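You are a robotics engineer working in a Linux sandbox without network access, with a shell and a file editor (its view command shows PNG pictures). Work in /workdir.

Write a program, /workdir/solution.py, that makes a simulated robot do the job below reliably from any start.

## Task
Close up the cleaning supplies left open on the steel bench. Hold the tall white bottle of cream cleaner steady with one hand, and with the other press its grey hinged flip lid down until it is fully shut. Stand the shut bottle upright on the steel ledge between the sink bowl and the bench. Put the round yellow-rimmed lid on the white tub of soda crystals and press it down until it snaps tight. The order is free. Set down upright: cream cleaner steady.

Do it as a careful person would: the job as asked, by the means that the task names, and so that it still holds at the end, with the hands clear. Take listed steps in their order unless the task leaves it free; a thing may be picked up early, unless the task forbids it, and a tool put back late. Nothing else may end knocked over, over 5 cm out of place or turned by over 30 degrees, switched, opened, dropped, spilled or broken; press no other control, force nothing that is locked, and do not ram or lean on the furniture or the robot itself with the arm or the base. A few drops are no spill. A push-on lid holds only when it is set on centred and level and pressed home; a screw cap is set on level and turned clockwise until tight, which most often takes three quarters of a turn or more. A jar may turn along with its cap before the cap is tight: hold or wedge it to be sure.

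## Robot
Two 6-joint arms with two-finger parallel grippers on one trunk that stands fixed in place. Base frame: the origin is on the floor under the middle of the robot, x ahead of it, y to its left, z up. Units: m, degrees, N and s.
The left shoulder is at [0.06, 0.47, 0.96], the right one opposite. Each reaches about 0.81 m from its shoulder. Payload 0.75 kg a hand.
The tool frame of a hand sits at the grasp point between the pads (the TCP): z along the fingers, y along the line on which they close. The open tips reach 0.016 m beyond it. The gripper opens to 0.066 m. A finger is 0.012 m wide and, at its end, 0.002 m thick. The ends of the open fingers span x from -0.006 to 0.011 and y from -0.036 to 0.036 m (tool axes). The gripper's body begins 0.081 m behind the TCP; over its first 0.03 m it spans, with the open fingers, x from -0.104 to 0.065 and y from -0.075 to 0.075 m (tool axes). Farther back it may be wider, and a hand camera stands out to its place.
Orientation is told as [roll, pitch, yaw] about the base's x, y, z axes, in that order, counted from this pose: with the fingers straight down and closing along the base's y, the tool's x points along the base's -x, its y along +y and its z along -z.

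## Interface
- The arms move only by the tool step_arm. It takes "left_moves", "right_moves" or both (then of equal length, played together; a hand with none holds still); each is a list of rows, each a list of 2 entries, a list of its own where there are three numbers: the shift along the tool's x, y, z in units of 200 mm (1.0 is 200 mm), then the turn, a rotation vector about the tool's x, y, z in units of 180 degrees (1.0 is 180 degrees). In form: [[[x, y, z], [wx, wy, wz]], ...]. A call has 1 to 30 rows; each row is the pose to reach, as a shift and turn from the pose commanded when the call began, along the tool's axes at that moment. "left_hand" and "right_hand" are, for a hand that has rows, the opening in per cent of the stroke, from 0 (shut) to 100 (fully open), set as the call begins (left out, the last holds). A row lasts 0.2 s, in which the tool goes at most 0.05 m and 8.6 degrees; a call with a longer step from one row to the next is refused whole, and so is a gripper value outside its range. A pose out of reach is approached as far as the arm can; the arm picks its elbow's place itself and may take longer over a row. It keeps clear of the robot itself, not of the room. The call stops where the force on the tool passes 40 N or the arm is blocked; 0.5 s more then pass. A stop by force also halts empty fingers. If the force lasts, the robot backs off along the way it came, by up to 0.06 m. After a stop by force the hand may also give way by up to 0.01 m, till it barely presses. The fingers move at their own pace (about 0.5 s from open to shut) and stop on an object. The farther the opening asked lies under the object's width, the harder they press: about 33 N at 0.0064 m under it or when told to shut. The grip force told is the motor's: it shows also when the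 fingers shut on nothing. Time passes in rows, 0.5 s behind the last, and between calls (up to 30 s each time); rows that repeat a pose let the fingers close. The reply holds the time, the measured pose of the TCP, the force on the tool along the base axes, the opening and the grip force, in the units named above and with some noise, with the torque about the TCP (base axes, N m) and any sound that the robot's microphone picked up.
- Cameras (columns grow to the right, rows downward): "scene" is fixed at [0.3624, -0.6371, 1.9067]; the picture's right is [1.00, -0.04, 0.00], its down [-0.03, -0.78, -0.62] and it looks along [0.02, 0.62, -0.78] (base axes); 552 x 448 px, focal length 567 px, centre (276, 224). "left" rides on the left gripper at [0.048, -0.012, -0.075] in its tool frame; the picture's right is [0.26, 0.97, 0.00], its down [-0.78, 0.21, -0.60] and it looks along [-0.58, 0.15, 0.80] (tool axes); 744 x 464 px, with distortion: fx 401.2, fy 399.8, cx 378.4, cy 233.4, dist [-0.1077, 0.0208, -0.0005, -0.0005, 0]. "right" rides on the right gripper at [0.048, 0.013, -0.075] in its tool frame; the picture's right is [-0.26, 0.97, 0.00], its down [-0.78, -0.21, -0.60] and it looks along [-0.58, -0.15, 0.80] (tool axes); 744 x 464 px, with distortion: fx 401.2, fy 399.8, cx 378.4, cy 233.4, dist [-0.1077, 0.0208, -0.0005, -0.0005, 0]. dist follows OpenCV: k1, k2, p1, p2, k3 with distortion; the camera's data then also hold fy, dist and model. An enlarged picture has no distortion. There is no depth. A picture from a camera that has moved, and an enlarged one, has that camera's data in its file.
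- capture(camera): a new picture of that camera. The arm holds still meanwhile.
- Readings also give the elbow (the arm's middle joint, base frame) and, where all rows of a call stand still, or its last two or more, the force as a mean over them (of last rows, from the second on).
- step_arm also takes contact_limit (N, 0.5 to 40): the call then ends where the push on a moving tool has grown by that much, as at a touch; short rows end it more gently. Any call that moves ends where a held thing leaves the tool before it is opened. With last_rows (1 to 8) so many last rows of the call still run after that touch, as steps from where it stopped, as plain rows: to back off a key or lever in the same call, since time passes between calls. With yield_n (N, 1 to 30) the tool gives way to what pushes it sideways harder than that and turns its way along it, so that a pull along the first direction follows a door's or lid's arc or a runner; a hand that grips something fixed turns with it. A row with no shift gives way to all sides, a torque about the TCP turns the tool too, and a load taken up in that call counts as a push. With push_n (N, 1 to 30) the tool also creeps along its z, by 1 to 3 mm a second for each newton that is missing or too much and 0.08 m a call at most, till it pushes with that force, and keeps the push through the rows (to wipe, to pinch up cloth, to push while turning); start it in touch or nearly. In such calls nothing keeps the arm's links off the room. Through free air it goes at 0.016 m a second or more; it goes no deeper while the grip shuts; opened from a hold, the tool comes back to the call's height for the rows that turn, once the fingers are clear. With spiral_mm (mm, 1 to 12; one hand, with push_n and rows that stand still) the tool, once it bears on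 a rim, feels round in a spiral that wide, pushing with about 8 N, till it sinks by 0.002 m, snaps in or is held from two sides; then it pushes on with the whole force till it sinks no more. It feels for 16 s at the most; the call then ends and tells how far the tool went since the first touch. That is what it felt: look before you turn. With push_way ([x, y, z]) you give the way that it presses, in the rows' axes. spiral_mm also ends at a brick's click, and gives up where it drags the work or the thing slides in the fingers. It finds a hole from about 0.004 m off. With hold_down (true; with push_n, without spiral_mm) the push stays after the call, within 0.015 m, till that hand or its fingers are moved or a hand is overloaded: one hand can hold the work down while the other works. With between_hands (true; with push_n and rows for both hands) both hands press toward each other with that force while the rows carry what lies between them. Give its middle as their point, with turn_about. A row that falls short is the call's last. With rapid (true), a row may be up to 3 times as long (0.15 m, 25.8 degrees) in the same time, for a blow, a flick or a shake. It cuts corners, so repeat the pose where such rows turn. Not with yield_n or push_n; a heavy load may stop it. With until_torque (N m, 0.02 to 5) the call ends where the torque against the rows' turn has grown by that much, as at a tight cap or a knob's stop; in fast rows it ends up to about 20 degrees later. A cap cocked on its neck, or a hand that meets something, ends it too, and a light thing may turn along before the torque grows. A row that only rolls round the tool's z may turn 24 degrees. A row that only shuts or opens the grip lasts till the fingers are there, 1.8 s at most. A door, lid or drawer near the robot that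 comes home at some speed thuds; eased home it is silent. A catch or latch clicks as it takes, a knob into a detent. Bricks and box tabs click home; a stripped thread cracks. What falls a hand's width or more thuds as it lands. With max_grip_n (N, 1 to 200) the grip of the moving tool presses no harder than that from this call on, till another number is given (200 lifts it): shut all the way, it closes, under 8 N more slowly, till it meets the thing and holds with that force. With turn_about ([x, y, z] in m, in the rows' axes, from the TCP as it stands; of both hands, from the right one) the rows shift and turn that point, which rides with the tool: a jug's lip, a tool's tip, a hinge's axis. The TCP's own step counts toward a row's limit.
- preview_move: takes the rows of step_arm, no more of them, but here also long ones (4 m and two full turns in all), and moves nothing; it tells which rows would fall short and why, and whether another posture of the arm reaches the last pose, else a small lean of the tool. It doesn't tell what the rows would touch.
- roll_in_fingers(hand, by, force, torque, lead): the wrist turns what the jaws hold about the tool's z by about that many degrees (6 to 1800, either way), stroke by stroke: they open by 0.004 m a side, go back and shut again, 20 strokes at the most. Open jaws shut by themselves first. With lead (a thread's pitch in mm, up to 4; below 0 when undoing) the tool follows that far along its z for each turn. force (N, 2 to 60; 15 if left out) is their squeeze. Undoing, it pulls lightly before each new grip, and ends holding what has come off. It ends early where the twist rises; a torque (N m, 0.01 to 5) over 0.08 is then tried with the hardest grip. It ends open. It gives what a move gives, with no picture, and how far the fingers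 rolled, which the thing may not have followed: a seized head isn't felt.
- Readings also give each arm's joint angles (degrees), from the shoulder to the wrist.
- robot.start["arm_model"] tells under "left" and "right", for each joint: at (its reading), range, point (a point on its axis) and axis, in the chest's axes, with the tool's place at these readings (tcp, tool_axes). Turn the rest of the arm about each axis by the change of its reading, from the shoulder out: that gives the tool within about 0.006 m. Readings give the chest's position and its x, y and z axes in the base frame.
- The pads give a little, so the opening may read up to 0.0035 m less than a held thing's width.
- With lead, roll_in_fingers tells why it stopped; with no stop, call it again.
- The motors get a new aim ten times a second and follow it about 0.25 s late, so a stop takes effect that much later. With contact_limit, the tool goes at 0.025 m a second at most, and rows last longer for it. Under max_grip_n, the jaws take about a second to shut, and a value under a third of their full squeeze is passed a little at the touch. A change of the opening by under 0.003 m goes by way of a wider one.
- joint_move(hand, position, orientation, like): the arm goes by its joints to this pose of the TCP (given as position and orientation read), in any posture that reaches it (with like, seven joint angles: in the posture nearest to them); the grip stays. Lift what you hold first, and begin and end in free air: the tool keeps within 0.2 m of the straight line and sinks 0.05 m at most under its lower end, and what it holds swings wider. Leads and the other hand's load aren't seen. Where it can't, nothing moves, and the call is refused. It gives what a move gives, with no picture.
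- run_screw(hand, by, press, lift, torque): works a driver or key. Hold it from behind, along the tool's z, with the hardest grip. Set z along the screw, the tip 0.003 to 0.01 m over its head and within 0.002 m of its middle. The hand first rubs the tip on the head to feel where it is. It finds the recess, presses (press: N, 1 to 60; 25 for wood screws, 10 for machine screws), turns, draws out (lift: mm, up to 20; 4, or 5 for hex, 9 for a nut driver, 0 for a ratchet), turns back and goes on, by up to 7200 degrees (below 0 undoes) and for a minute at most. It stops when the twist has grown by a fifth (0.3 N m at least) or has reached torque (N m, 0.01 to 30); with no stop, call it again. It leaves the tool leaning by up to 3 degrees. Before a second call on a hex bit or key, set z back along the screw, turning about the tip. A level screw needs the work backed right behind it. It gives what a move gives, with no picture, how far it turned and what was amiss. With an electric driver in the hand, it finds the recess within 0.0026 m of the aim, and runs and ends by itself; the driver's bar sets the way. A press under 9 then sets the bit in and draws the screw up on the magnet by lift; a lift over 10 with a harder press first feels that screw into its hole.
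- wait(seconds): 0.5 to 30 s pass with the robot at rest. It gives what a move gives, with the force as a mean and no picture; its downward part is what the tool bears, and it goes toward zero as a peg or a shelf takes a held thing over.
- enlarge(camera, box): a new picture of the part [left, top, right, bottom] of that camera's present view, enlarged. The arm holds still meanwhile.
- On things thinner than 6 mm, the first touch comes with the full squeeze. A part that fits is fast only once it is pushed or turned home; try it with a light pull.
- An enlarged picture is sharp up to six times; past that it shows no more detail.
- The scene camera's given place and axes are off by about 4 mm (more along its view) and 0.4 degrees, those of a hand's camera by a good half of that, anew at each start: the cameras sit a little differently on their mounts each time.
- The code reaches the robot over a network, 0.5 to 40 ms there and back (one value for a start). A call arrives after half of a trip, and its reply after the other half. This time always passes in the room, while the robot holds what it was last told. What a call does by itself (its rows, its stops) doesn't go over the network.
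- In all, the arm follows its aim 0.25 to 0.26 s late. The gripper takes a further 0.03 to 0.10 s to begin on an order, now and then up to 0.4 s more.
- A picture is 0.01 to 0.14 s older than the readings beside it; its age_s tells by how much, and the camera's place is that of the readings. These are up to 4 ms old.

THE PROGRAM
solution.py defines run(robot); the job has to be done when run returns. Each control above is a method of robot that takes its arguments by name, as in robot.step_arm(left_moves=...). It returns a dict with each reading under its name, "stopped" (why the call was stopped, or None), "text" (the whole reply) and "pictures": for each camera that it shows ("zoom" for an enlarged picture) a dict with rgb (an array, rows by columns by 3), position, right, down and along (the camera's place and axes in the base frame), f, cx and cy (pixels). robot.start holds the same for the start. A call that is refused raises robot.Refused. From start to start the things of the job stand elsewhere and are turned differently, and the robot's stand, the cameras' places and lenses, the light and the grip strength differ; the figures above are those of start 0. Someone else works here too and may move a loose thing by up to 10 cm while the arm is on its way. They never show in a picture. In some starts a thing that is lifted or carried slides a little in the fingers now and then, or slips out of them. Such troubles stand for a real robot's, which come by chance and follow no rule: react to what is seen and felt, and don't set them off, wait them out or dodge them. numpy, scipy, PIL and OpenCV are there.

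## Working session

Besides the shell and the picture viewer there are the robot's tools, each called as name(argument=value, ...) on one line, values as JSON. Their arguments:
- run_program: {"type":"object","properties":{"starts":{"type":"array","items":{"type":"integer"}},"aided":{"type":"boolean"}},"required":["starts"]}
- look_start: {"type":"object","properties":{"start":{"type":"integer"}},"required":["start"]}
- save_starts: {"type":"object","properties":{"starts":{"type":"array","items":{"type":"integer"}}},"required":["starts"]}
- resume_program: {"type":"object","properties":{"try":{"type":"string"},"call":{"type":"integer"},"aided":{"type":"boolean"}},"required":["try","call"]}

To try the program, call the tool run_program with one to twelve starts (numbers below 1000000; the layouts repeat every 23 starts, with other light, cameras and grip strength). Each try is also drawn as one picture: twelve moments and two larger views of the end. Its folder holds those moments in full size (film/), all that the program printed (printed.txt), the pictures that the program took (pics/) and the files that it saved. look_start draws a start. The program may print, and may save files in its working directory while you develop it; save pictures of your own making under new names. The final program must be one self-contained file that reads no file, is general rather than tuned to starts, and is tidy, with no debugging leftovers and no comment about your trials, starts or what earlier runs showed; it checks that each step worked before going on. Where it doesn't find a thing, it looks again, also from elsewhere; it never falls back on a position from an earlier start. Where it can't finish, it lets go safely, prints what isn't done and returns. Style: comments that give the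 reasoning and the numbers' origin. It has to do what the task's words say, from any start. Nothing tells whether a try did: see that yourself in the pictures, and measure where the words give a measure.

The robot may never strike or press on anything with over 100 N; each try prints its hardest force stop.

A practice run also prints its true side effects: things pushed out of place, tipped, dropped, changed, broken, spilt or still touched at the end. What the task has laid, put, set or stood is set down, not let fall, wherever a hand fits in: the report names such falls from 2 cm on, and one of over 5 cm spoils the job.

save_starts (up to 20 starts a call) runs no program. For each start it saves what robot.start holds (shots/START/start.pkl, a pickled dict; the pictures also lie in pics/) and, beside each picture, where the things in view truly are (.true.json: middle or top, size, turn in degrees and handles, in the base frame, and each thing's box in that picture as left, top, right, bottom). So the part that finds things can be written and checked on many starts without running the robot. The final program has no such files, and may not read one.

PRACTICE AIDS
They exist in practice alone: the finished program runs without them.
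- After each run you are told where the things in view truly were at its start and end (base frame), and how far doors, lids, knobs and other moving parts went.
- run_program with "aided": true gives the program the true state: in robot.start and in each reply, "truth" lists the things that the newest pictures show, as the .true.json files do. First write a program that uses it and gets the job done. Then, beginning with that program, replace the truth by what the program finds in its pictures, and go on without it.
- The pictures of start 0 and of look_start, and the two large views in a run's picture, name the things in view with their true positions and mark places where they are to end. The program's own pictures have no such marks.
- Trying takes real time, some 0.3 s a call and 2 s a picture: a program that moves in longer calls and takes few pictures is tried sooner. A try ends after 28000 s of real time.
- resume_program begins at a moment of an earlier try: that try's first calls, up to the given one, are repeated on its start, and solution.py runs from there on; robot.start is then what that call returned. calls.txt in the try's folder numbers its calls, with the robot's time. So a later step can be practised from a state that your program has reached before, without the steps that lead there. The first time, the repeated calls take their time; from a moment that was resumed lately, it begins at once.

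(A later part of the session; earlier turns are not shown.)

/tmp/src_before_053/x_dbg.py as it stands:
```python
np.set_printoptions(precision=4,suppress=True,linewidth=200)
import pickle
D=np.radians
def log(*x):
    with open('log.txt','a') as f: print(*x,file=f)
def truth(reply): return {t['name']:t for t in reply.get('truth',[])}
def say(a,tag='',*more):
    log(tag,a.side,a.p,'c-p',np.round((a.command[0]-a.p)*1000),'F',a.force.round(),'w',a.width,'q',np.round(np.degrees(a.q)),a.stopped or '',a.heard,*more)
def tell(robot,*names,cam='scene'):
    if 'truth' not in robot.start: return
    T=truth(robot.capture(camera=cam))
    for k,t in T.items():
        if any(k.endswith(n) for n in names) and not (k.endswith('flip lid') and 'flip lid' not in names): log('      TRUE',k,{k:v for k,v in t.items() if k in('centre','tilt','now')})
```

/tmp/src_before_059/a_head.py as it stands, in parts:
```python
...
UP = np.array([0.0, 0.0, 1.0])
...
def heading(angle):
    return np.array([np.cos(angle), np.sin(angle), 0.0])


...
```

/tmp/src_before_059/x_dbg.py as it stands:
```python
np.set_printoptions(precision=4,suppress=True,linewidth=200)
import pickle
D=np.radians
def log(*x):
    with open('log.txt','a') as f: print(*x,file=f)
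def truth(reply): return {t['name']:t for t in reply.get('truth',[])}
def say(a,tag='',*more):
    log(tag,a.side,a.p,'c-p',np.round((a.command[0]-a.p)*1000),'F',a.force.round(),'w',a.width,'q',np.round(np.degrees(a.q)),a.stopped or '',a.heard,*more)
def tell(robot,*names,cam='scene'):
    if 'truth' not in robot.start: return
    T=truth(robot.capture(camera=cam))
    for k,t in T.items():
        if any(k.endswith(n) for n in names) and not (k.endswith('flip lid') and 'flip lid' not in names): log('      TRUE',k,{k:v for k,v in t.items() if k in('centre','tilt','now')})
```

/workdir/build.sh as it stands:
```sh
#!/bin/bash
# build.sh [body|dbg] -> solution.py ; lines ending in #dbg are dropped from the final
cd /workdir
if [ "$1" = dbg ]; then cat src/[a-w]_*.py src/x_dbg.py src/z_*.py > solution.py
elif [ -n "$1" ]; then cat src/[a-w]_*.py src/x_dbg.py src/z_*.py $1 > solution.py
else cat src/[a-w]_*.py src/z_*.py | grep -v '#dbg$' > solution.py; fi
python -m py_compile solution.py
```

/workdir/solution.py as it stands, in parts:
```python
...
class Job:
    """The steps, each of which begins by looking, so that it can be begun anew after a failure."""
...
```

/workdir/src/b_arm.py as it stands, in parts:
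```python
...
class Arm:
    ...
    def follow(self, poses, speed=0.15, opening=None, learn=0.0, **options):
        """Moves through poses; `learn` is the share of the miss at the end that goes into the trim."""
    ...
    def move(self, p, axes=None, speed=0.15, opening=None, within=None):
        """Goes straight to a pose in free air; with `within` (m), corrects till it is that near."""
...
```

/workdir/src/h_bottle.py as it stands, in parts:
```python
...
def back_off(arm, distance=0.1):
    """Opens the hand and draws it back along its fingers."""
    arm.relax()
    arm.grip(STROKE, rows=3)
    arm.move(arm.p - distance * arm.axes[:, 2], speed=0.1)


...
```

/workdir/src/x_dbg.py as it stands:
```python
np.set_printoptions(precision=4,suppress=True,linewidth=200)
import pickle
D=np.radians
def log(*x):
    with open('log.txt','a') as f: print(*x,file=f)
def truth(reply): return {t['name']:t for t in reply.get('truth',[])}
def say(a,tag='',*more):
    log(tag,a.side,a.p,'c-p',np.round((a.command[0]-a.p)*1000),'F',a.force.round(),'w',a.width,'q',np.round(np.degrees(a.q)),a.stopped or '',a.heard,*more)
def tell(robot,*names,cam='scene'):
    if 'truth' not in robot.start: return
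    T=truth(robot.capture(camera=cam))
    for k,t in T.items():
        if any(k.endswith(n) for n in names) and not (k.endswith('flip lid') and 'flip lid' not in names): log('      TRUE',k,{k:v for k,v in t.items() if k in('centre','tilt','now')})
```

```bash
cd /workdir && cat > /tmp/body_resume.py <<'EOF'


_run=run
class _R:
    def __init__(s,r):
        s._r=r; pics={}
        for c in ('left','right','scene'):
            rep=r.capture(camera=c); pics[c]=rep['pictures'][c]
        s.start=dict(rep); s.start['pictures']=pics
    def __getattr__(s,k): return getattr(s._r,k)
_init=Job.__init__
def _i(self,robot):
    _init(self,robot); self.flip_lid_shut=True
Job.__init__=_i
def run(robot): _run(_R(robot))
EOF
./build.sh /tmp/body_resume.py
```

```text
(no output)
```

resume_program(try="063_start2014", call=95)

```text
start 2014: the program crashed; ended at 121 s after 3 calls; force stops 0; side effects: none; picture: runs/065_start2014/film.png
truly, at the start (base frame, m): cream cleaner bottle middle [0.419, 0.114, 1.036], turned 131.0 degrees; cream cleaner flip lid middle [0.417, 0.102, 1.193], turned to 50.0 degrees (shut 0.0, open 165.0); sink ledge top [0.59, 0.295, 0.88], turned -90.0 degrees; soda crystals tub middle [0.372, -0.075, 0.942], turned 40.0 degrees; teaspoon middle [0.53, -0.535, 0.895], turned -88.0 degrees; lid middle [0.37, -0.23, 0.893], turned -90.0 degrees; dish brush middle [0.578, -0.43, 0.908], turned 86.0 degrees; cereal bowl middle [0.585, -0.68, 0.922], turned -90.0 degrees
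truly, at the end (base frame, m): cream cleaner bottle middle [0.383, 0.065, 1.036], turned 121.0 degrees; cream cleaner flip lid middle [0.384, 0.065, 1.185], turned to 0.0 degrees (shut 0.0, open 165.0); sink ledge top [0.59, 0.295, 0.88], turned -90.0 degrees; soda crystals tub middle [0.372, -0.075, 0.942], turned 40.0 degrees; teaspoon middle [0.53, -0.535, 0.895], turned -88.0 degrees; cereal bowl middle [0.585, -0.68, 0.922], turned -90.0 degrees
truly, parts that move: cream cleaner flip lid turns from 0 (shut) to 165 (open) degrees: 50 at the start, -0 to 50 on the way, 0 at the end
Traceback (most recent call last):
  File "solution.py", line 1684, in run
    def run(robot): _run(_R(robot))
                    ~~~~^^^^^^^^^^^
  File "solution.py", line 1660, in run
    job, missing = Job(robot), []
                   ~~~^^^^^^^
  File "solution.py", line 1682, in _i
    _init(self,robot); self.flip_lid_shut=True
    ~~~~~^^^^^^^^^^^^
  File "solution.py", line 1599, in __init__
    self.left, self.right = Arm(robot, "left"), Arm(robot, "right")
                            ~~~^^^^^^^^^^^^^^^
  File "solution.py", line 138, in __init__
    self.read(robot.start)
    ~~~~~~~~~^^^^^^^^^^^^^
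  File "solution.py", line 147, in read
    self.p = np.array(reply[side + "_position"])
                      ~~~~~^^^^^^^^^^^^^^^^^^^^
KeyError: 'left_position'
```

```bash
cd /workdir && cat > /tmp/body_ajar.py <<'EOF'


_st={}
_pf=press_flip_lid
def press_flip_lid(right, shut, axes, hinge):
    if _st.get('done'): return _pf(right, shut, axes, hinge)
    _st['done']=True
    back=heading(hinge); shut=shut+_st['dz']*UP
    right.move(shut + 0.03 * back + 0.03 * UP, axes, speed=0.08, within=0.002)
    right.follow([(shut - 0.004 * back, axes)], speed=0.03)
    say(right,'SHORT',_st['dz'])
    right.move(shut + 0.02 * UP, axes, speed=0.06)
    tell(right.robot,'flip lid',cam='left')
    right.heard+=' click'
    return True
_sf=shut_flip_lid
def shut_flip_lid(left,*a):
    first=not _st.get('done')
    _sf(left,*a)
    if first and _st['drop']: back_off(left,0.075)
def close_tub(self): pass
Job.close_tub=close_tub
_run=run
def run(robot):
    k=int(np.asarray(robot.start['pictures']['scene']['rgb']).sum())
    _st.clear(); _st.update(dz=(0.003,0.004,0.005)[k%3],drop=(k//3)%2)
    log('SETUP',_st)
    _run(robot)
EOF
./build.sh /tmp/body_ajar.py
```

```text
(no output)
```

run_program(starts=[1,2,4,6,11,14,20,21], aided=true)

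```text
start 1: the program ran to its end; ended at 118 s after 85 calls; force stops 0; side effects: none; picture: runs/066_start1/film.png
truly, at the start (base frame, m): cream cleaner bottle middle [0.36, 0.032, 1.036], turned 147.0 degrees; cream cleaner flip lid middle [0.361, 0.02, 1.193], turned to 50.0 degrees (shut 0.0, open 165.0); sink ledge top [0.59, 0.245, 0.88], turned -90.0 degrees; soda crystals tub middle [0.389, -0.103, 0.942], turned 105.0 degrees; lid middle [0.37, -0.28, 0.893], turned -90.0 degrees; dish brush middle [0.578, -0.48, 0.908], turned 86.0 degrees; teaspoon middle [0.53, -0.585, 0.895], turned -88.0 degrees
truly, at the end (base frame, m): cream cleaner bottle middle [0.594, 0.239, 1.028], turned -179.0 degrees; cream cleaner flip lid middle [0.594, 0.239, 1.177], turned to -0.0 degrees (shut 0.0, open 165.0); soda crystals tub middle [0.389, -0.103, 0.942], turned 105.0 degrees; teaspoon middle [0.53, -0.585, 0.895], turned -88.0 degrees; cereal bowl middle [0.585, -0.73, 0.922], turned -90.0 degrees; folding stool middle [-0.001, 0.662, 0.518], turned -90.0 degrees
truly, parts that move: cream cleaner flip lid turns from 0 (shut) to 165 (open) degrees: 50 at the start, -0 to 50 on the way, -0 at the end; dish soap dispenser push pad slides from 0 (shut) to 12 (open) mm: -0 at the start, -0 to -0 on the way, -0 at the end; spray trigger turns from 0 (shut) to 20 (open) degrees: -0 at the start, -0 to -0 on the way, -0 at the end; tap lever turns from 0 (shut) to 38 (open) degrees: 0 at the start, 0 to 0 on the way, 0 at the end; tap spout turns from -55 (shut) to 55 (open) degrees: 0 at the start, 0 to 0 on the way, 0 at the end
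close_bottle: the bottle slipped out of the fingers
All done.

start 2: the program ran to its end; ended at 106 s after 79 calls; force stops 0; side effects: none; picture: runs/066_start2/film.png
truly, at the start (base frame, m): cream cleaner bottle middle [0.441, 0.019, 1.036], turned -128.0 degrees; cream cleaner flip lid middle [0.453, 0.019, 1.193], turned to 50.0 degrees (shut 0.0, open 165.0); sink ledge top [0.64, 0.245, 0.88], turned -90.0 degrees; soda crystals tub middle [0.349, -0.135, 0.942], turned 0.0 degrees; lid middle [0.42, -0.28, 0.893], turned -90.0 degrees; teaspoon middle [0.58, -0.585, 0.895], turned -88.0 degrees; dish brush middle [0.628, -0.48, 0.908], turned 86.0 degrees
truly, at the end (base frame, m): cream cleaner bottle middle [0.644, 0.226, 1.028], turned -97.0 degrees; cream cleaner flip lid middle [0.643, 0.225, 1.177], turned to -0.0 degrees (shut 0.0, open 165.0); sink ledge top [0.64, 0.245, 0.88], turned -90.0 degrees; soda crystals tub middle [0.349, -0.135, 0.942], turned 0.0 degrees; teaspoon middle [0.58, -0.585, 0.895], turned -88.0 degrees
truly, parts that move: cream cleaner flip lid turns from 0 (shut) to 165 (open) degrees: 50 at the start, -0 to 50 on the way, -0 at the end; dish soap dispenser push pad slides from 0 (shut) to 12 (open) mm: -0 at the start, -0 to -0 on the way, -0 at the end; spray trigger turns from 0 (shut) to 20 (open) degrees: -0 at the start, -0 to -0 on the way, -0 at the end; tap spout turns from -55 (shut) to 55 (open) degrees: 0 at the start, 0 to 0 on the way, 0 at the end
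All done.

start 4: the program ran to its end; ended at 117 s after 76 calls; force stops 0; side effects: none; picture: runs/066_start4/film.png
truly, at the start (base frame, m): cream cleaner bottle middle [0.4, 0.021, 1.036], turned -22.0 degrees; cream cleaner flip lid middle [0.397, 0.033, 1.193], turned to 50.0 degrees (shut 0.0, open 165.0); sink ledge top [0.59, 0.245, 0.88], turned -90.0 degrees; soda crystals tub middle [0.359, -0.134, 0.942], turned -109.0 degrees; lid middle [0.37, -0.28, 0.893], turned -90.0 degrees; teaspoon middle [0.53, -0.585, 0.895], turned -88.0 degrees; dish brush middle [0.578, -0.48, 0.908], turned 86.0 degrees
truly, at the end (base frame, m): cream cleaner bottle middle [0.585, 0.221, 1.028], turned -2.0 degrees; cream cleaner flip lid middle [0.585, 0.221, 1.177], turned to -0.0 degrees (shut 0.0, open 165.0); sink ledge top [0.59, 0.245, 0.88], turned -90.0 degrees; soda crystals tub middle [0.359, -0.134, 0.942], turned -109.0 degrees; teaspoon middle [0.53, -0.585, 0.895], turned -88.0 degrees; cereal bowl middle [0.585, -0.73, 0.922], turned -90.0 degrees
truly, parts that move: cream cleaner flip lid turns from 0 (shut) to 165 (open) degrees: 50 at the start, -0 to 50 on the way, -0 at the end; dish soap dispenser push pad slides from 0 (shut) to 12 (open) mm: -0 at the start, -0 to -0 on the way, -0 at the end; tap spout turns from -55 (shut) to 55 (open) degrees: 0 at the start, 0 to 0 on the way, 0 at the end; spray trigger turns from 0 (shut) to 20 (open) degrees: -0 at the start, -0 to -0 on the way, -0 at the end
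All done.

start 6: the program ran to its end; ended at 100 s after 77 calls; force stops 0; side effects: none; picture: runs/066_start6/film.png
truly, at the start (base frame, m): cream cleaner bottle middle [0.417, -0.013, 1.036], turned 132.0 degrees; cream cleaner flip lid middle [0.415, -0.025, 1.193], turned to 50.0 degrees (shut 0.0, open 165.0); sink ledge top [0.64, 0.195, 0.88], turned -90.0 degrees; soda crystals tub middle [0.395, -0.143, 0.942], turned -94.0 degrees; lid middle [0.42, -0.33, 0.893], turned -90.0 degrees; dish brush middle [0.628, -0.53, 0.908], turned 86.0 degrees; teaspoon middle [0.58, -0.635, 0.895], turned -88.0 degrees
truly, at the end (base frame, m): cream cleaner bottle middle [0.628, 0.182, 1.028], turned 174.0 degrees; cream cleaner flip lid middle [0.627, 0.183, 1.177], turned to -0.0 degrees (shut 0.0, open 165.0); soda crystals tub middle [0.395, -0.143, 0.942], turned -94.0 degrees; folding stool middle [0.049, 0.612, 0.518], turned -90.0 degrees; teaspoon middle [0.58, -0.635, 0.895], turned -88.0 degrees; lid middle [0.42, -0.33, 0.893], turned -90.0 degrees
truly, parts that move: cream cleaner flip lid turns from 0 (shut) to 165 (open) degrees: 50 at the start, -0 to 50 on the way, -0 at the end; dish soap dispenser push pad slides from 0 (shut) to 12 (open) mm: -0 at the start, -0 to -0 on the way, -0 at the end; spray trigger turns from 0 (shut) to 20 (open) degrees: -0 at the start, -0 to -0 on the way, -0 at the end; tap spout turns from -55 (shut) to 55 (open) degrees: 0 at the start, 0 to 0 on the way, 0 at the end
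All done.

start 11: the program ran to its end; ended at 176 s after 105 calls; force stops 0; side effects: none; picture: runs/066_start11/film.png
truly, at the start (base frame, m): cream cleaner bottle middle [0.401, 0.042, 1.036], turned -23.0 degrees; cream cleaner flip lid middle [0.398, 0.054, 1.193], turned to 50.0 degrees (shut 0.0, open 165.0); sink ledge top [0.69, 0.195, 0.88], turned -90.0 degrees; soda crystals tub middle [0.46, -0.155, 0.942], turned -79.0 degrees; lid middle [0.47, -0.33, 0.893], turned -90.0 degrees
truly, at the end (base frame, m): cream cleaner bottle middle [0.687, 0.204, 1.028], turned -1.0 degrees; cream cleaner flip lid middle [0.688, 0.203, 1.177], turned to -0.0 degrees (shut 0.0, open 165.0); soda crystals tub middle [0.46, -0.155, 0.942], turned -79.0 degrees
truly, parts that move: cream cleaner flip lid turns from 0 (shut) to 165 (open) degrees: 50 at the start, -0 to 50 on the way, -0 at the end; dish soap dispenser push pad slides from 0 (shut) to 12 (open) mm: -0 at the start, -0 to -0 on the way, -0 at the end; spray trigger turns from 0 (shut) to 20 (open) degrees: -0 at the start, -0 to -0 on the way, -0 at the end; tap spout turns from -55 (shut) to 55 (open) degrees: 0 at the start, 0 to 0 on the way, 0 at the end
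close_bottle: the flip lid has come open again
All done.

start 14: the program ran to its end; ended at 105 s after 82 calls; force stops 0; side effects: none; picture: runs/066_start14/film.png
truly, at the start (base frame, m): cream cleaner bottle middle [0.348, 0.087, 1.036], turned 91.0 degrees; cream cleaner flip lid middle [0.338, 0.079, 1.193], turned to 50.0 degrees (shut 0.0, open 165.0); sink ledge top [0.64, 0.245, 0.88], turned -90.0 degrees; soda crystals tub middle [0.471, -0.056, 0.942], turned -77.0 degrees; lid middle [0.42, -0.28, 0.893], turned -90.0 degrees; teaspoon middle [0.58, -0.585, 0.895], turned -88.0 degrees; dish brush middle [0.628, -0.48, 0.908], turned 86.0 degrees
truly, at the end (base frame, m): cream cleaner bottle middle [0.639, 0.271, 1.028], turned 135.0 degrees; cream cleaner flip lid middle [0.639, 0.271, 1.177], turned to -0.0 degrees (shut 0.0, open 165.0); sink ledge top [0.64, 0.245, 0.88], turned -90.0 degrees; soda crystals tub middle [0.471, -0.056, 0.942], turned -77.0 degrees; folding stool middle [0.049, 0.662, 0.518], turned -90.0 degrees
truly, parts that move: cream cleaner flip lid turns from 0 (shut) to 165 (open) degrees: 50 at the start, -0 to 50 on the way, -0 at the end; dish soap dispenser push pad slides from 0 (shut) to 12 (open) mm: -0 at the start, -0 to -0 on the way, -0 at the end; spray trigger turns from 0 (shut) to 20 (open) degrees: -0 at the start, -0 to -0 on the way, -0 at the end; tap spout turns from -55 (shut) to 55 (open) degrees: 0 at the start, 0 to 0 on the way, 0 at the end; tap lever turns from 0 (shut) to 38 (open) degrees: 0 at the start, 0 to 0 on the way, 0 at the end
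close_bottle: the bottle slipped out of the fingers
All done.

start 20: the program ran to its end; ended at 105 s after 70 calls; force stops 0; side effects: none; picture: runs/066_start20/film.png
truly, at the start (base frame, m): cream cleaner bottle middle [0.375, -0.027, 1.036], turned -87.0 degrees; cream cleaner flip lid middle [0.384, -0.019, 1.193], turned to 50.0 degrees (shut 0.0, open 165.0); sink ledge top [0.64, 0.295, 0.88], turned -90.0 degrees; soda crystals tub middle [0.48, -0.08, 0.942], turned -87.0 degrees; lid middle [0.42, -0.23, 0.893], turned -90.0 degrees; teaspoon middle [0.58, -0.535, 0.895], turned -88.0 degrees; dish brush middle [0.628, -0.43, 0.908], turned 86.0 degrees
truly, at the end (base frame, m): cream cleaner bottle middle [0.632, 0.272, 1.028], turned -43.0 degrees; cream cleaner flip lid middle [0.632, 0.272, 1.177], turned to -0.0 degrees (shut 0.0, open 165.0); sink ledge top [0.64, 0.295, 0.88], turned -90.0 degrees; soda crystals tub middle [0.48, -0.08, 0.942], turned -87.0 degrees; teaspoon middle [0.58, -0.535, 0.895], turned -88.0 degrees
truly, parts that move: cream cleaner flip lid turns from 0 (shut) to 165 (open) degrees: 50 at the start, -0 to 50 on the way, -0 at the end; dish soap dispenser push pad slides from 0 (shut) to 12 (open) mm: -0 at the start, -0 to -0 on the way, -0 at the end; spray trigger turns from 0 (shut) to 20 (open) degrees: -0 at the start, -0 to -0 on the way, -0 at the end; tap lever turns from 0 (shut) to 38 (open) degrees: 0 at the start, 0 to 0 on the way, 0 at the end; tap spout turns from -55 (shut) to 55 (open) degrees: 0 at the start, 0 to 0 on the way, 0 at the end
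All done.

start 21: the program ran to its end; ended at 222 s after 157 calls; force stops 0; side effects: none; picture: runs/066_start21/film.png
truly, at the start (base frame, m): cream cleaner bottle middle [0.35, -0.001, 1.036], turned -113.0 degrees; cream cleaner flip lid middle [0.362, 0.002, 1.193], turned to 50.0 degrees (shut 0.0, open 165.0); sink ledge top [0.64, 0.195, 0.88], turned -90.0 degrees; soda crystals tub middle [0.422, -0.179, 0.942], turned 169.0 degrees; lid middle [0.42, -0.33, 0.893], turned -90.0 degrees; dish brush middle [0.628, -0.53, 0.908], turned 86.0 degrees; teaspoon middle [0.58, -0.635, 0.895], turned -88.0 degrees
truly, at the end (base frame, m): cream cleaner bottle middle [0.655, 0.185, 1.028], turned -80.0 degrees; cream cleaner flip lid middle [0.655, 0.184, 1.177], turned to -0.0 degrees (shut 0.0, open 165.0); sink ledge top [0.64, 0.195, 0.88], turned -90.0 degrees; soda crystals tub middle [0.422, -0.179, 0.942], turned 169.0 degrees; lid middle [0.42, -0.33, 0.893], turned -90.0 degrees; teaspoon middle [0.58, -0.635, 0.895], turned -88.0 degrees
truly, parts that move: cream cleaner flip lid turns from 0 (shut) to 165 (open) degrees: 50 at the start, -0 to 50 on the way, -0 at the end; dish soap dispenser push pad slides from 0 (shut) to 12 (open) mm: -0 at the start, -0 to -0 on the way, -0 at the end; spray trigger turns from 0 (shut) to 20 (open) degrees: -0 at the start, -0 to -0 on the way, -0 at the end; tap lever turns from 0 (shut) to 38 (open) degrees: 0 at the start, 0 to 0 on the way, 0 at the end; tap spout turns from -55 (shut) to 55 (open) degrees: 0 at the start, 0 to 0 on the way, 0 at the end
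close_bottle: the flip lid has come open again
All done.
```

```bash
cd /workdir && ./build.sh && python tools/unused.py; cmp solution.py /tmp/final_v3.py && echo same; wc solution.py; grep -n -i -E "dbg|debug|truth|open\(|imwrite|trial|start [0-9]" solution.py
```

```text
long lines [] lines 1618
same
 1618 10866 81902 solution.py
```

```bash
cd /workdir && sed -n 1,420p solution.py
```

```text
"""Closes up the cleaning supplies on the steel bench.

The bottle: the left hand holds it by the collar of its cap while a right fingertip presses the flip
lid down till it clicks. The left hand then carries it, low over the steel, to the ledge.

The tub: the right hand slides the lid to the bench's edge, pinches it there, lays it on the rim,
nudges it till it drops into place, and presses on its middle till it snaps.

The arms are soft and their readings are off by degrees, in a way that changes with posture. So each
hand measures its target with its own camera from near by, in the posture in which it will work.
Units are metres and radians, in the base frame.
"""
import contextlib
import itertools

import cv2
import numpy as np
from scipy import ndimage
from scipy.optimize import least_squares
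from scipy.spatial.transform import Rotation

UP = np.array([0.0, 0.0, 1.0])


class Trouble(Exception):
    """A step could not be done; the text says which and why."""


def unit(v):
    v = np.asarray(v, float)
    return v / np.linalg.norm(v, axis=-1, keepdims=True)


def turn(vector):
    return Rotation.from_rotvec(vector).as_matrix()


def turn_of(matrix):
    return Rotation.from_matrix(matrix).as_rotvec()


def heading(angle):
    return np.array([np.cos(angle), np.sin(angle), 0.0])


def bearing(v):
    return float(np.arctan2(v[1], v[0]))


def wrap(angle):
    return (angle + np.pi) % (2 * np.pi) - np.pi


def levelled(normal):
    """The least turn that takes the base's z onto this normal."""
    axis = np.cross(UP, normal)
    size = np.linalg.norm(axis)
    return turn(axis / size * np.arctan2(size, normal[2])) if size > 1e-9 else np.eye(3)


# ---------------------------------------------------------------- arms

# Link lengths as robot.start["arm_model"] gives them; they reproduce the readings to 0.3 mm.
SHOULDER = {"left": np.array([0.06, 0.47, 0.96]), "right": np.array([0.06, -0.47, 0.96])}
UPPER_ARM = np.array([0.05955, 0.0, 0.3])
FOREARM = 0.3
HAND = 0.1997
FLANGE_TO_TOOL = np.array([[0.0, 0.0, 1.0], [0.0, 1.0, 0.0], [-1.0, 0.0, 0.0]])
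FINGERS_DOWN = np.diag([-1.0, 1.0, -1.0])
JOINT_RANGE = np.radians([[-170, 170], [-100, 67], [5, 175], [-170, 170], [-101, 122], [-170, 170]])
TIP = 0.016                                         # fingertips beyond the TCP
TIP_MIDDLE = np.array([0.0033, 0.0, TIP])           # of the shut fingertips, in tool axes
TIP_CORNER = np.array([0.0081, 0.0, TIP])           # their lowest point when the hand slopes
STROKE = 0.066


def tool_axes(azimuth, dip, roll=0.0):
    """Fingers along the azimuth and `dip` below level; with no roll the camera is underneath."""
    return (turn([0, 0, azimuth]) @ turn([0, dip - np.pi / 2, 0]) @ FINGERS_DOWN
            @ turn([0, 0, roll]))


def forward(side, q):
    upper = turn([0, 0, q[0]]) @ turn([0, q[1], 0])
    fore = upper @ turn([0, q[2] - np.pi / 2, 0])
    flange = fore @ turn([q[3], 0, 0]) @ turn([0, q[4], 0]) @ turn([q[5], 0, 0])
    tcp = SHOULDER[side] + upper @ UPPER_ARM + FOREARM * fore[:, 0] + HAND * flange[:, 0]
    return tcp, flange @ FLANGE_TO_TOOL


def inverse(side, p, axes, like=np.zeros(6)):
    """Elbow-up joint angles with the wrist posture nearest to `like`; None if out of reach."""
    flange = axes @ FLANGE_TO_TOOL.T
    wrist = p - HAND * flange[:, 0] - SHOULDER[side]
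    span, upper = np.linalg.norm(wrist), np.linalg.norm(UPPER_ARM)
    if not 0.05 < span < upper + FOREARM:
        return None
    rise = np.arcsin(wrist[2] / span)
    at_shoulder = np.arccos((upper ** 2 + span ** 2 - FOREARM ** 2) / (2 * upper * span))
    at_wrist = np.arccos((FOREARM ** 2 + span ** 2 - upper ** 2) / (2 * FOREARM * span))
    q0 = bearing(wrist)
    q1 = np.arctan2(UPPER_ARM[2], UPPER_ARM[0]) - rise - at_shoulder
    q2 = at_wrist - rise - q1 + np.pi / 2
    m = (turn([0, 0, q0]) @ turn([0, q1 + q2 - np.pi / 2, 0])).T @ flange
    q3, q4, q5 = np.arctan2(m[1, 0], -m[2, 0]), np.arccos(min(m[0, 0], 1)), np.arctan2(m[0, 1], m[0, 2])
    postures = (np.array([q0, q1, q2, q3, q4, q5]),
                np.array([q0, q1, q2, wrap(q3 + np.pi), -q4, wrap(q5 + np.pi)]))
    return min(postures, key=lambda q: np.abs(q - like).sum())


def joint_lag(q):
    """How far friction keeps each joint from its command, after a move in the positive sense
    (first row) and in the negative sense. Fitted to free moves, good to 0.2 degrees; the
    shoulder lags most when it lifts the stretched arm."""
    elbow = (turn([0, q[1], 0]) @ UPPER_ARM)[0]
    lifting = 0.7 + 5.0 * elbow + 1.2 * np.sin(q[1] + q[2])
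    return np.radians([[0.17, 0.1 - 1.6 * elbow, 0.03, 0.17, 0.17, 0.18],
                       [-0.15, -lifting, -0.85, -0.2, -0.45, -0.18]])


def between(a, b, share):
    return a[0] + share * (b[0] - a[0]), a[1] @ turn(share * turn_of(a[1].T @ b[1]))


def gap(a, b):
    return np.linalg.norm(b[0] - a[0]), np.linalg.norm(turn_of(a[1].T @ b[1]))


class Arm:
    """One arm: its readings, the pose last commanded, and moves that allow for joint friction."""

    def __init__(self, robot, side):
        self.robot, self.side = robot, side
        self.trim = np.zeros((2, 6))                # learnt on top of joint_lag
        self.load = np.zeros(6)                     # what a carried weight adds to it
        self.heard, self.stopped = "", None
        self.mounts = []                            # measured shifts of the camera on its mount
        self.read(robot.start)
        # Its starting pose, swung outward: there it hides nothing on the bench from the scene camera.
        outward = np.radians(40 if side == "left" else -40)
        self.home = (SHOULDER[side] + 0.24 * heading(outward) + 0.2 * UP, tool_axes(outward, np.pi / 2))
        self.calibrate(View(robot.start["pictures"][side]))
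        self.anchor(robot.start)

    def read(self, reply):
        side = self.side
        self.p = np.array(reply[side + "_position"])
        turned = Rotation.from_euler("xyz", reply[side + "_orientation"], degrees=True)
        self.axes = turned.as_matrix() @ FINGERS_DOWN
        self.pose = (self.p, self.axes)
        self.width = reply[side + "_grip_width"]
        self.heard += " ".join(line for line in reply["text"].splitlines() if line.startswith("heard"))
        told = np.radians(np.delete(reply[side + "_joint angles"], 2))
        if side == "left":                          # its yaw and roll joints are mirrored
            told *= [-1, 1, 1, -1, 1, -1]
        # The pose is told more finely than the joint angles are.
        q = inverse(side, self.p, self.axes, told)
        self.q = q if q is not None and np.abs(q - told).max() < 0.01 else told

    def swing(self, reply):
        """Goes by its joints to the pose and the posture that this reply tells; returns the new one."""
        position, orientation, like = (list(reply[f"{self.side}_{name}"])
                                       for name in ("position", "orientation", "joint angles"))
        reply = self.robot.joint_move(hand=self.side, position=position, orientation=orientation, like=like)
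        self.read(reply)
        return reply

    def anchor(self, reply):
        """Rows count from the commanded pose, which is never told. So, at first and whenever the
        robot has cut a move short, command the pose of this reply."""
        self.command = self.pose
        self.lead = np.zeros(6)                     # how far the command is ahead of each joint
        with contextlib.suppress(self.robot.Refused):
            self.swing(reply)

    def reaches(self, p, axes):
        """Whether the pose is in reach with the elbow still bent by 30 degrees."""
        q = inverse(self.side, p, axes, self.q)
        return q is not None and q[2] > 0.72 and bool(np.all((q > JOINT_RANGE[:, 0]) & (q < JOINT_RANGE[:, 1])))

    def plan(self, poses, speed):
        """Commands, one a row, that take the tool along straight lines through these poses."""
        way = [self.pose] + list(poses)
        rows = [max(d / (0.2 * speed), a / min(0.11, 1.2 * speed), 1e-6)
                for d, a in map(gap, way[:-1], way[1:])]
        marks = np.r_[0, np.cumsum(rows)]
        count = int(np.ceil(marks[-1])) + (2 if marks[-1] > 2 else 0)
        steps = np.minimum(1, np.minimum(np.arange(1, count + 1), np.arange(count, 0, -1)) / 3)
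        commands, q, lead, moved = [], self.q, self.lead.copy(), np.zeros(6)
        for mark in np.cumsum(steps) / steps.sum() * marks[-1]:
            k = min(np.searchsorted(marks, mark) - 1, len(rows) - 1)
            q_next = inverse(self.side, *between(way[k], way[k + 1], (mark - marks[k]) / rows[k]), q)
            if q_next is None:
                raise Trouble(f"the {self.side} arm cannot reach {np.round(way[k + 1][0], 3)}")
            change = wrap(q_next - q)
            moved = np.where(moved * change > 0, moved + change, change)
            q = q_next
            lag = joint_lag(q) + self.trim + self.load
            lead = np.where(moved > 4e-4, lag[0], np.where(moved < -4e-4, lag[1], lead))
            commands.append(forward(self.side, q + lead))
        return commands, q, lead, moved

    def send(self, commands, opening=None, **options):
        """Plays commanded poses. Returns False if the robot stopped the move."""
        poses = []
        for pose in commands:
            last = poses[-1] if poses else self.command
            d, a = gap(last, pose)
            parts = int(max(d / 0.048, a / 0.145)) + 1
            poses += [between(last, pose, (k + 1) / parts) for k in range(parts)]
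        if opening is not None:
            options[self.side + "_hand"] = float(np.clip(100 * opening / STROKE, 0, 100))
        calls = (len(poses) + 29) // 30
        for call in range(calls):
            part = poses[call * len(poses) // calls:(call + 1) * len(poses) // calls]
            p, axes = self.command
            options[self.side + "_moves"] = [[(axes.T @ (to - p) / 0.2).tolist(),
                                              (turn_of(axes.T @ turned) / np.pi).tolist()]
                                             for to, turned in part]
            reply = self.robot.step_arm(**options)
            self.read(reply)
            self.stopped = reply["stopped"] or ("out of reach" if "short by" in reply["text"] else None)
            if self.stopped:
                self.anchor(reply)
                return False
            self.command = part[-1]
        return True

    def follow(self, poses, speed=0.15, opening=None, learn=0.0, **options):
        """Moves through poses; `learn` is the share of the miss at the end that goes into the trim."""
        commands, q, self.lead, moved = self.plan(poses, speed)
        if not self.send(commands, opening, **options):
            return False
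        miss = wrap(q - self.q)
        self.lead = self.lead + miss
        for j in np.flatnonzero(np.abs(moved) > 4e-4):
            if abs(q[4]) > 0.2 or j not in (3, 5):          # a straight wrist mixes its two rolls
                self.trim[int(moved[j] < 0), j] += learn * miss[j]
        self.trim = np.clip(self.trim, -0.012, 0.012)       # a blocked hand must not wind it up
        return True

    def move(self, p, axes=None, speed=0.15, opening=None, within=None):
        """Goes straight to a pose in free air; with `within` (m), corrects till it is that near."""
        goal = (np.array(p, float), self.axes if axes is None else axes)
        for attempt in range(4):
            if not self.follow([goal], speed, opening, learn=0.8 if attempt else 0.4):
                raise Trouble(f"the {self.side} arm was stopped: {self.stopped}")
            if within is None or np.linalg.norm(goal[0] - self.p) < within:
                break

    def grip(self, opening, rows=2, **options):
        self.send([self.command] * rows, opening, **options)

    def relax(self):
        """Commands the pose that the hand has, so that it doesn't spring away when it lets go."""
        self.load, self.lead = np.zeros(6), joint_lag(self.q).mean(0)
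        self.send([forward(self.side, self.q + self.lead)] * 2)

    def calibrate(self, view):
        if len(self.mounts) < 5 and self.width > STROKE - 0.001:
            shift = mount_shift(view, self.p, self.axes)
            if shift is not None:
                self.mounts.append(shift)

    def look(self):
        """A picture from the hand, with the camera put where it truly is from the fingers."""
        view = View(self.robot.capture(camera=self.side)["pictures"][self.side])
        self.calibrate(view)
        if self.mounts:
            view.eye = view.eye + self.axes @ np.median(self.mounts, axis=0)
        return view


# ---------------------------------------------------------------- pictures

class View:
    """A picture with its camera: from points to pixels and from pixels to rays."""

    def __init__(self, picture):
        self.rgb = np.asarray(picture["rgb"], np.float32)
        self.eye = np.array(picture["position"], float)
        self.axes = np.array([picture["right"], picture["down"], picture["along"]], float).T
        self.focal = np.array([picture["f"], picture.get("fy") or picture["f"]], float)
        self.centre = np.array([picture["cx"], picture["cy"]], float) - 0.5
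        dist = picture.get("dist")
        self.dist = np.zeros(5) if dist is None else np.array(dist, float)
        self.size = np.array(self.rgb.shape[1::-1])

    def bend(self, xy):
        k1, k2, p1, p2, k3 = self.dist
        x, y = xy[..., 0], xy[..., 1]
        r2 = np.minimum(x * x + y * y, 3.0)
        scale = 1 + r2 * (k1 + r2 * (k2 + r2 * k3))
        return np.stack([x * scale + 2 * p1 * x * y + p2 * (r2 + 2 * x * x),
                         y * scale + p1 * (r2 + 2 * y * y) + 2 * p2 * x * y], -1)

    def pixels(self, points):
        local = (np.asarray(points) - self.eye) @ self.axes
        return self.bend(local[..., :2] / np.maximum(local[..., 2:], 1e-3)) * self.focal + self.centre

    def rays(self, pixels):
        bent = (np.asarray(pixels, float) - self.centre) / self.focal
        xy = bent.copy()
        for _ in range(12 if self.dist.any() else 0):
            xy += bent - self.bend(xy)
        return np.concatenate([xy, np.ones_like(xy[..., :1])], -1) @ self.axes.T

    def on_plane(self, pixels, point, normal=UP):
        rays = self.rays(pixels)
        return self.eye + rays * (((point - self.eye) @ normal) / (rays @ normal))[..., None]

    def turn(self, rotation, about):
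        """Corrects the camera's pose by a turn about a point."""
        self.eye, self.axes = about + rotation @ (self.eye - about), rotation @ self.axes

    def inside(self, pixels, margin=1):
        return np.all((pixels >= margin) & (pixels <= self.size - 1 - margin), -1)


def sample(image, pixels):
    """The image's values at pixels given as an array of any shape."""
    flat = np.asarray(pixels, np.float32).reshape(-1, 2)
    count = len(flat)
    flat = np.concatenate([flat, np.zeros((-count % 256, 2), np.float32)]).reshape(-1, 256, 2)
    values = cv2.remap(image, flat[..., 0], flat[..., 1], cv2.INTER_LINEAR, borderMode=cv2.BORDER_REPLICATE)
    return values.reshape(-1, *image.shape[2:])[:count].reshape(pixels.shape[:-1] + image.shape[2:])


def ring(centre, radius, angles, normal=UP):
    axes = levelled(normal)
    spokes = np.cos(angles)[:, None] * axes[:, 0] + np.sin(angles)[:, None] * axes[:, 1]
    return centre + np.multiply.outer(radius, spokes)


# The three edges that outline an open finger's end in its own camera, for the finger on +y
# (tool axes, m; fitted to the hand pictures): the tip, the far inner edge, the near outer edge.
FINGER_EDGES = np.array([[[-0.0015, 0.0330, 0.0161], [0.0081, 0.0330, 0.0161]],
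                         [[-0.0015, 0.0330, 0.0161], [-0.0142, 0.0365, -0.0199]],
                         [[0.0081, 0.0359, 0.0161], [0.0124, 0.0443, -0.0045]]])


def mount_shift(view, p, axes):
    """Where the camera truly sits on its hand, from the outline of the open fingers.

    Returns the shift from its told place (tool axes), or None if the fingers don't stand out."""
    edges = np.concatenate([FINGER_EDGES, FINGER_EDGES * [1, -1, 1]])
    shares = np.linspace(0.12, 0.88, 14)[:, None]
    points = edges[:, None, 0] + shares * (edges[:, 1] - edges[:, 0])[:, None]
    light = cv2.GaussianBlur(np.log(view.rgb.mean(2) + 8), (0, 0), 0.8)

    def seen(points, shift):
        return view.pixels(p + (points - shift) @ axes.T)

    pixels = seen(points, 0)
    along = unit(pixels[:, -1] - pixels[:, 0])
    out = np.stack([-along[:, 1], along[:, 0]], 1)
    middles = np.repeat(seen(np.array([[0.002, 0.037, 0.003], [0.002, -0.037, 0.003]]), 0), 3, 0)
    out = (out * np.sign(np.sum(out * (pixels[:, 7] - middles), 1))[:, None])[:, None]
    # The mounts are off by about 2 mm: search three times that.
    grid = np.mgrid[-6:6.1:0.5, -5:5.1:0.5, -8:8.1:2].reshape(3, -1).T / 1000
    pixels = seen(points[:, ::2], grid[:, None, None])
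    step = sample(light, pixels + 2 * out) - sample(light, pixels - 2 * out)
    shift = grid[np.argmax(np.clip(step, -0.1, 0.25).sum((1, 2)))]
    offsets = np.arange(-4, 4.01, 0.25)
    for _ in range(2):
        pixels = seen(points, shift)
        across = sample(view.rgb.mean(2), pixels[:, :, None] + offsets[:, None] * out[:, None])
        slope = ndimage.gaussian_filter1d(across, 3, axis=2, order=1)
        found = pixels + offsets[slope.argmax(2)][..., None] * out
        good = slope.max(2) > 0.7
        if good[:3].sum() < 20 or good[3:].sum() < 20:
            return None
        fit = least_squares(lambda mm: np.r_[np.sum((seen(points, mm / 1000) - found) * out, 2)[good], 0.3 * mm],
                            shift * 1000, loss="cauchy", f_scale=0.7)
        shift = fit.x / 1000
    return shift if np.median(np.abs(fit.fun[:-3])) < 0.6 else None


# ---------------------------------------------------------------- the tub's lid in pictures

LID_RADIUS = 0.058
LABEL_OVER_SKIRT = 0.0075                           # the pictures give the label's plane
TOP_OVER_LABEL = 0.0025
BAND_RADII = (0.0483, 0.0421)                       # the label's blue band, outside and inside


def band_outlines(view):
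    """Runs of pixels where blue meets yellow. Glare pales both, so weaker colours are tried too."""
    red, green, blue = np.moveaxis(view.rgb, 2, 0)
    for strength in (1.0, 0.5, 0.2):
        yellow = ((red > (1 + 0.7 * strength) * blue + 15) & (green > (1 + 0.35 * strength) * blue + 10)
                  & (red > 0.95 * green) & (green > 0.55 * red))
        navy = (blue > (1 + 0.4 * strength) * red + 10) & (blue > (1 + 0.15 * strength) * green)
        border = navy & ndimage.binary_dilation(yellow, iterations=3)
        groups, count = ndimage.label(ndimage.binary_dilation(border, iterations=3))
        sizes = np.bincount(groups[border], minlength=count + 1)
        for group in np.argsort(-sizes)[:3]:
            if sizes[group] >= 40:
                yield np.argwhere(border & (groups == group))[::sizes[group] // 200 + 1, ::-1].astype(float)


def band_edges(view, centre, normal, reach):
    """Pixels on the outer and the inner edge of the blue band, near where a pose puts them."""
    angles = np.linspace(0, 2 * np.pi, 120, endpoint=False)
    edges = []
    for radius, outward in zip(BAND_RADII, (1, -1)):
        pixels = view.pixels(ring(centre, radius + outward * np.linspace(-reach, reach, 31), angles, normal))
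        colour = sample(view.rgb, pixels)
        dark, bright = colour[:4].mean(0), colour[-4:].mean(0)
        good = view.inside(pixels).all(0) & (dark[:, 2] > dark[:, 0] + 15) & (bright[:, 0] > dark[:, 0] + 25)
        rise = np.maximum(bright[:, 0] - dark[:, 0], 1)
        at = np.clip(np.sum(np.clip((bright[:, 0] - colour[..., 0]) / rise, 0, 1), 0) - 0.5, 0, 29.99)
        k, spoke = at.astype(int), np.arange(len(angles))
        edge = pixels[k, spoke] + (at - k)[:, None] * (pixels[k + 1, spoke] - pixels[k, spoke])
        edges.append(edge[good])
    return edges


def fit_rings(view, edges, radii, centre, normal, spread, noise):
    """The pose of concentric circles from edge pixels; `spread` (rad) is the doubt in `normal`."""
```

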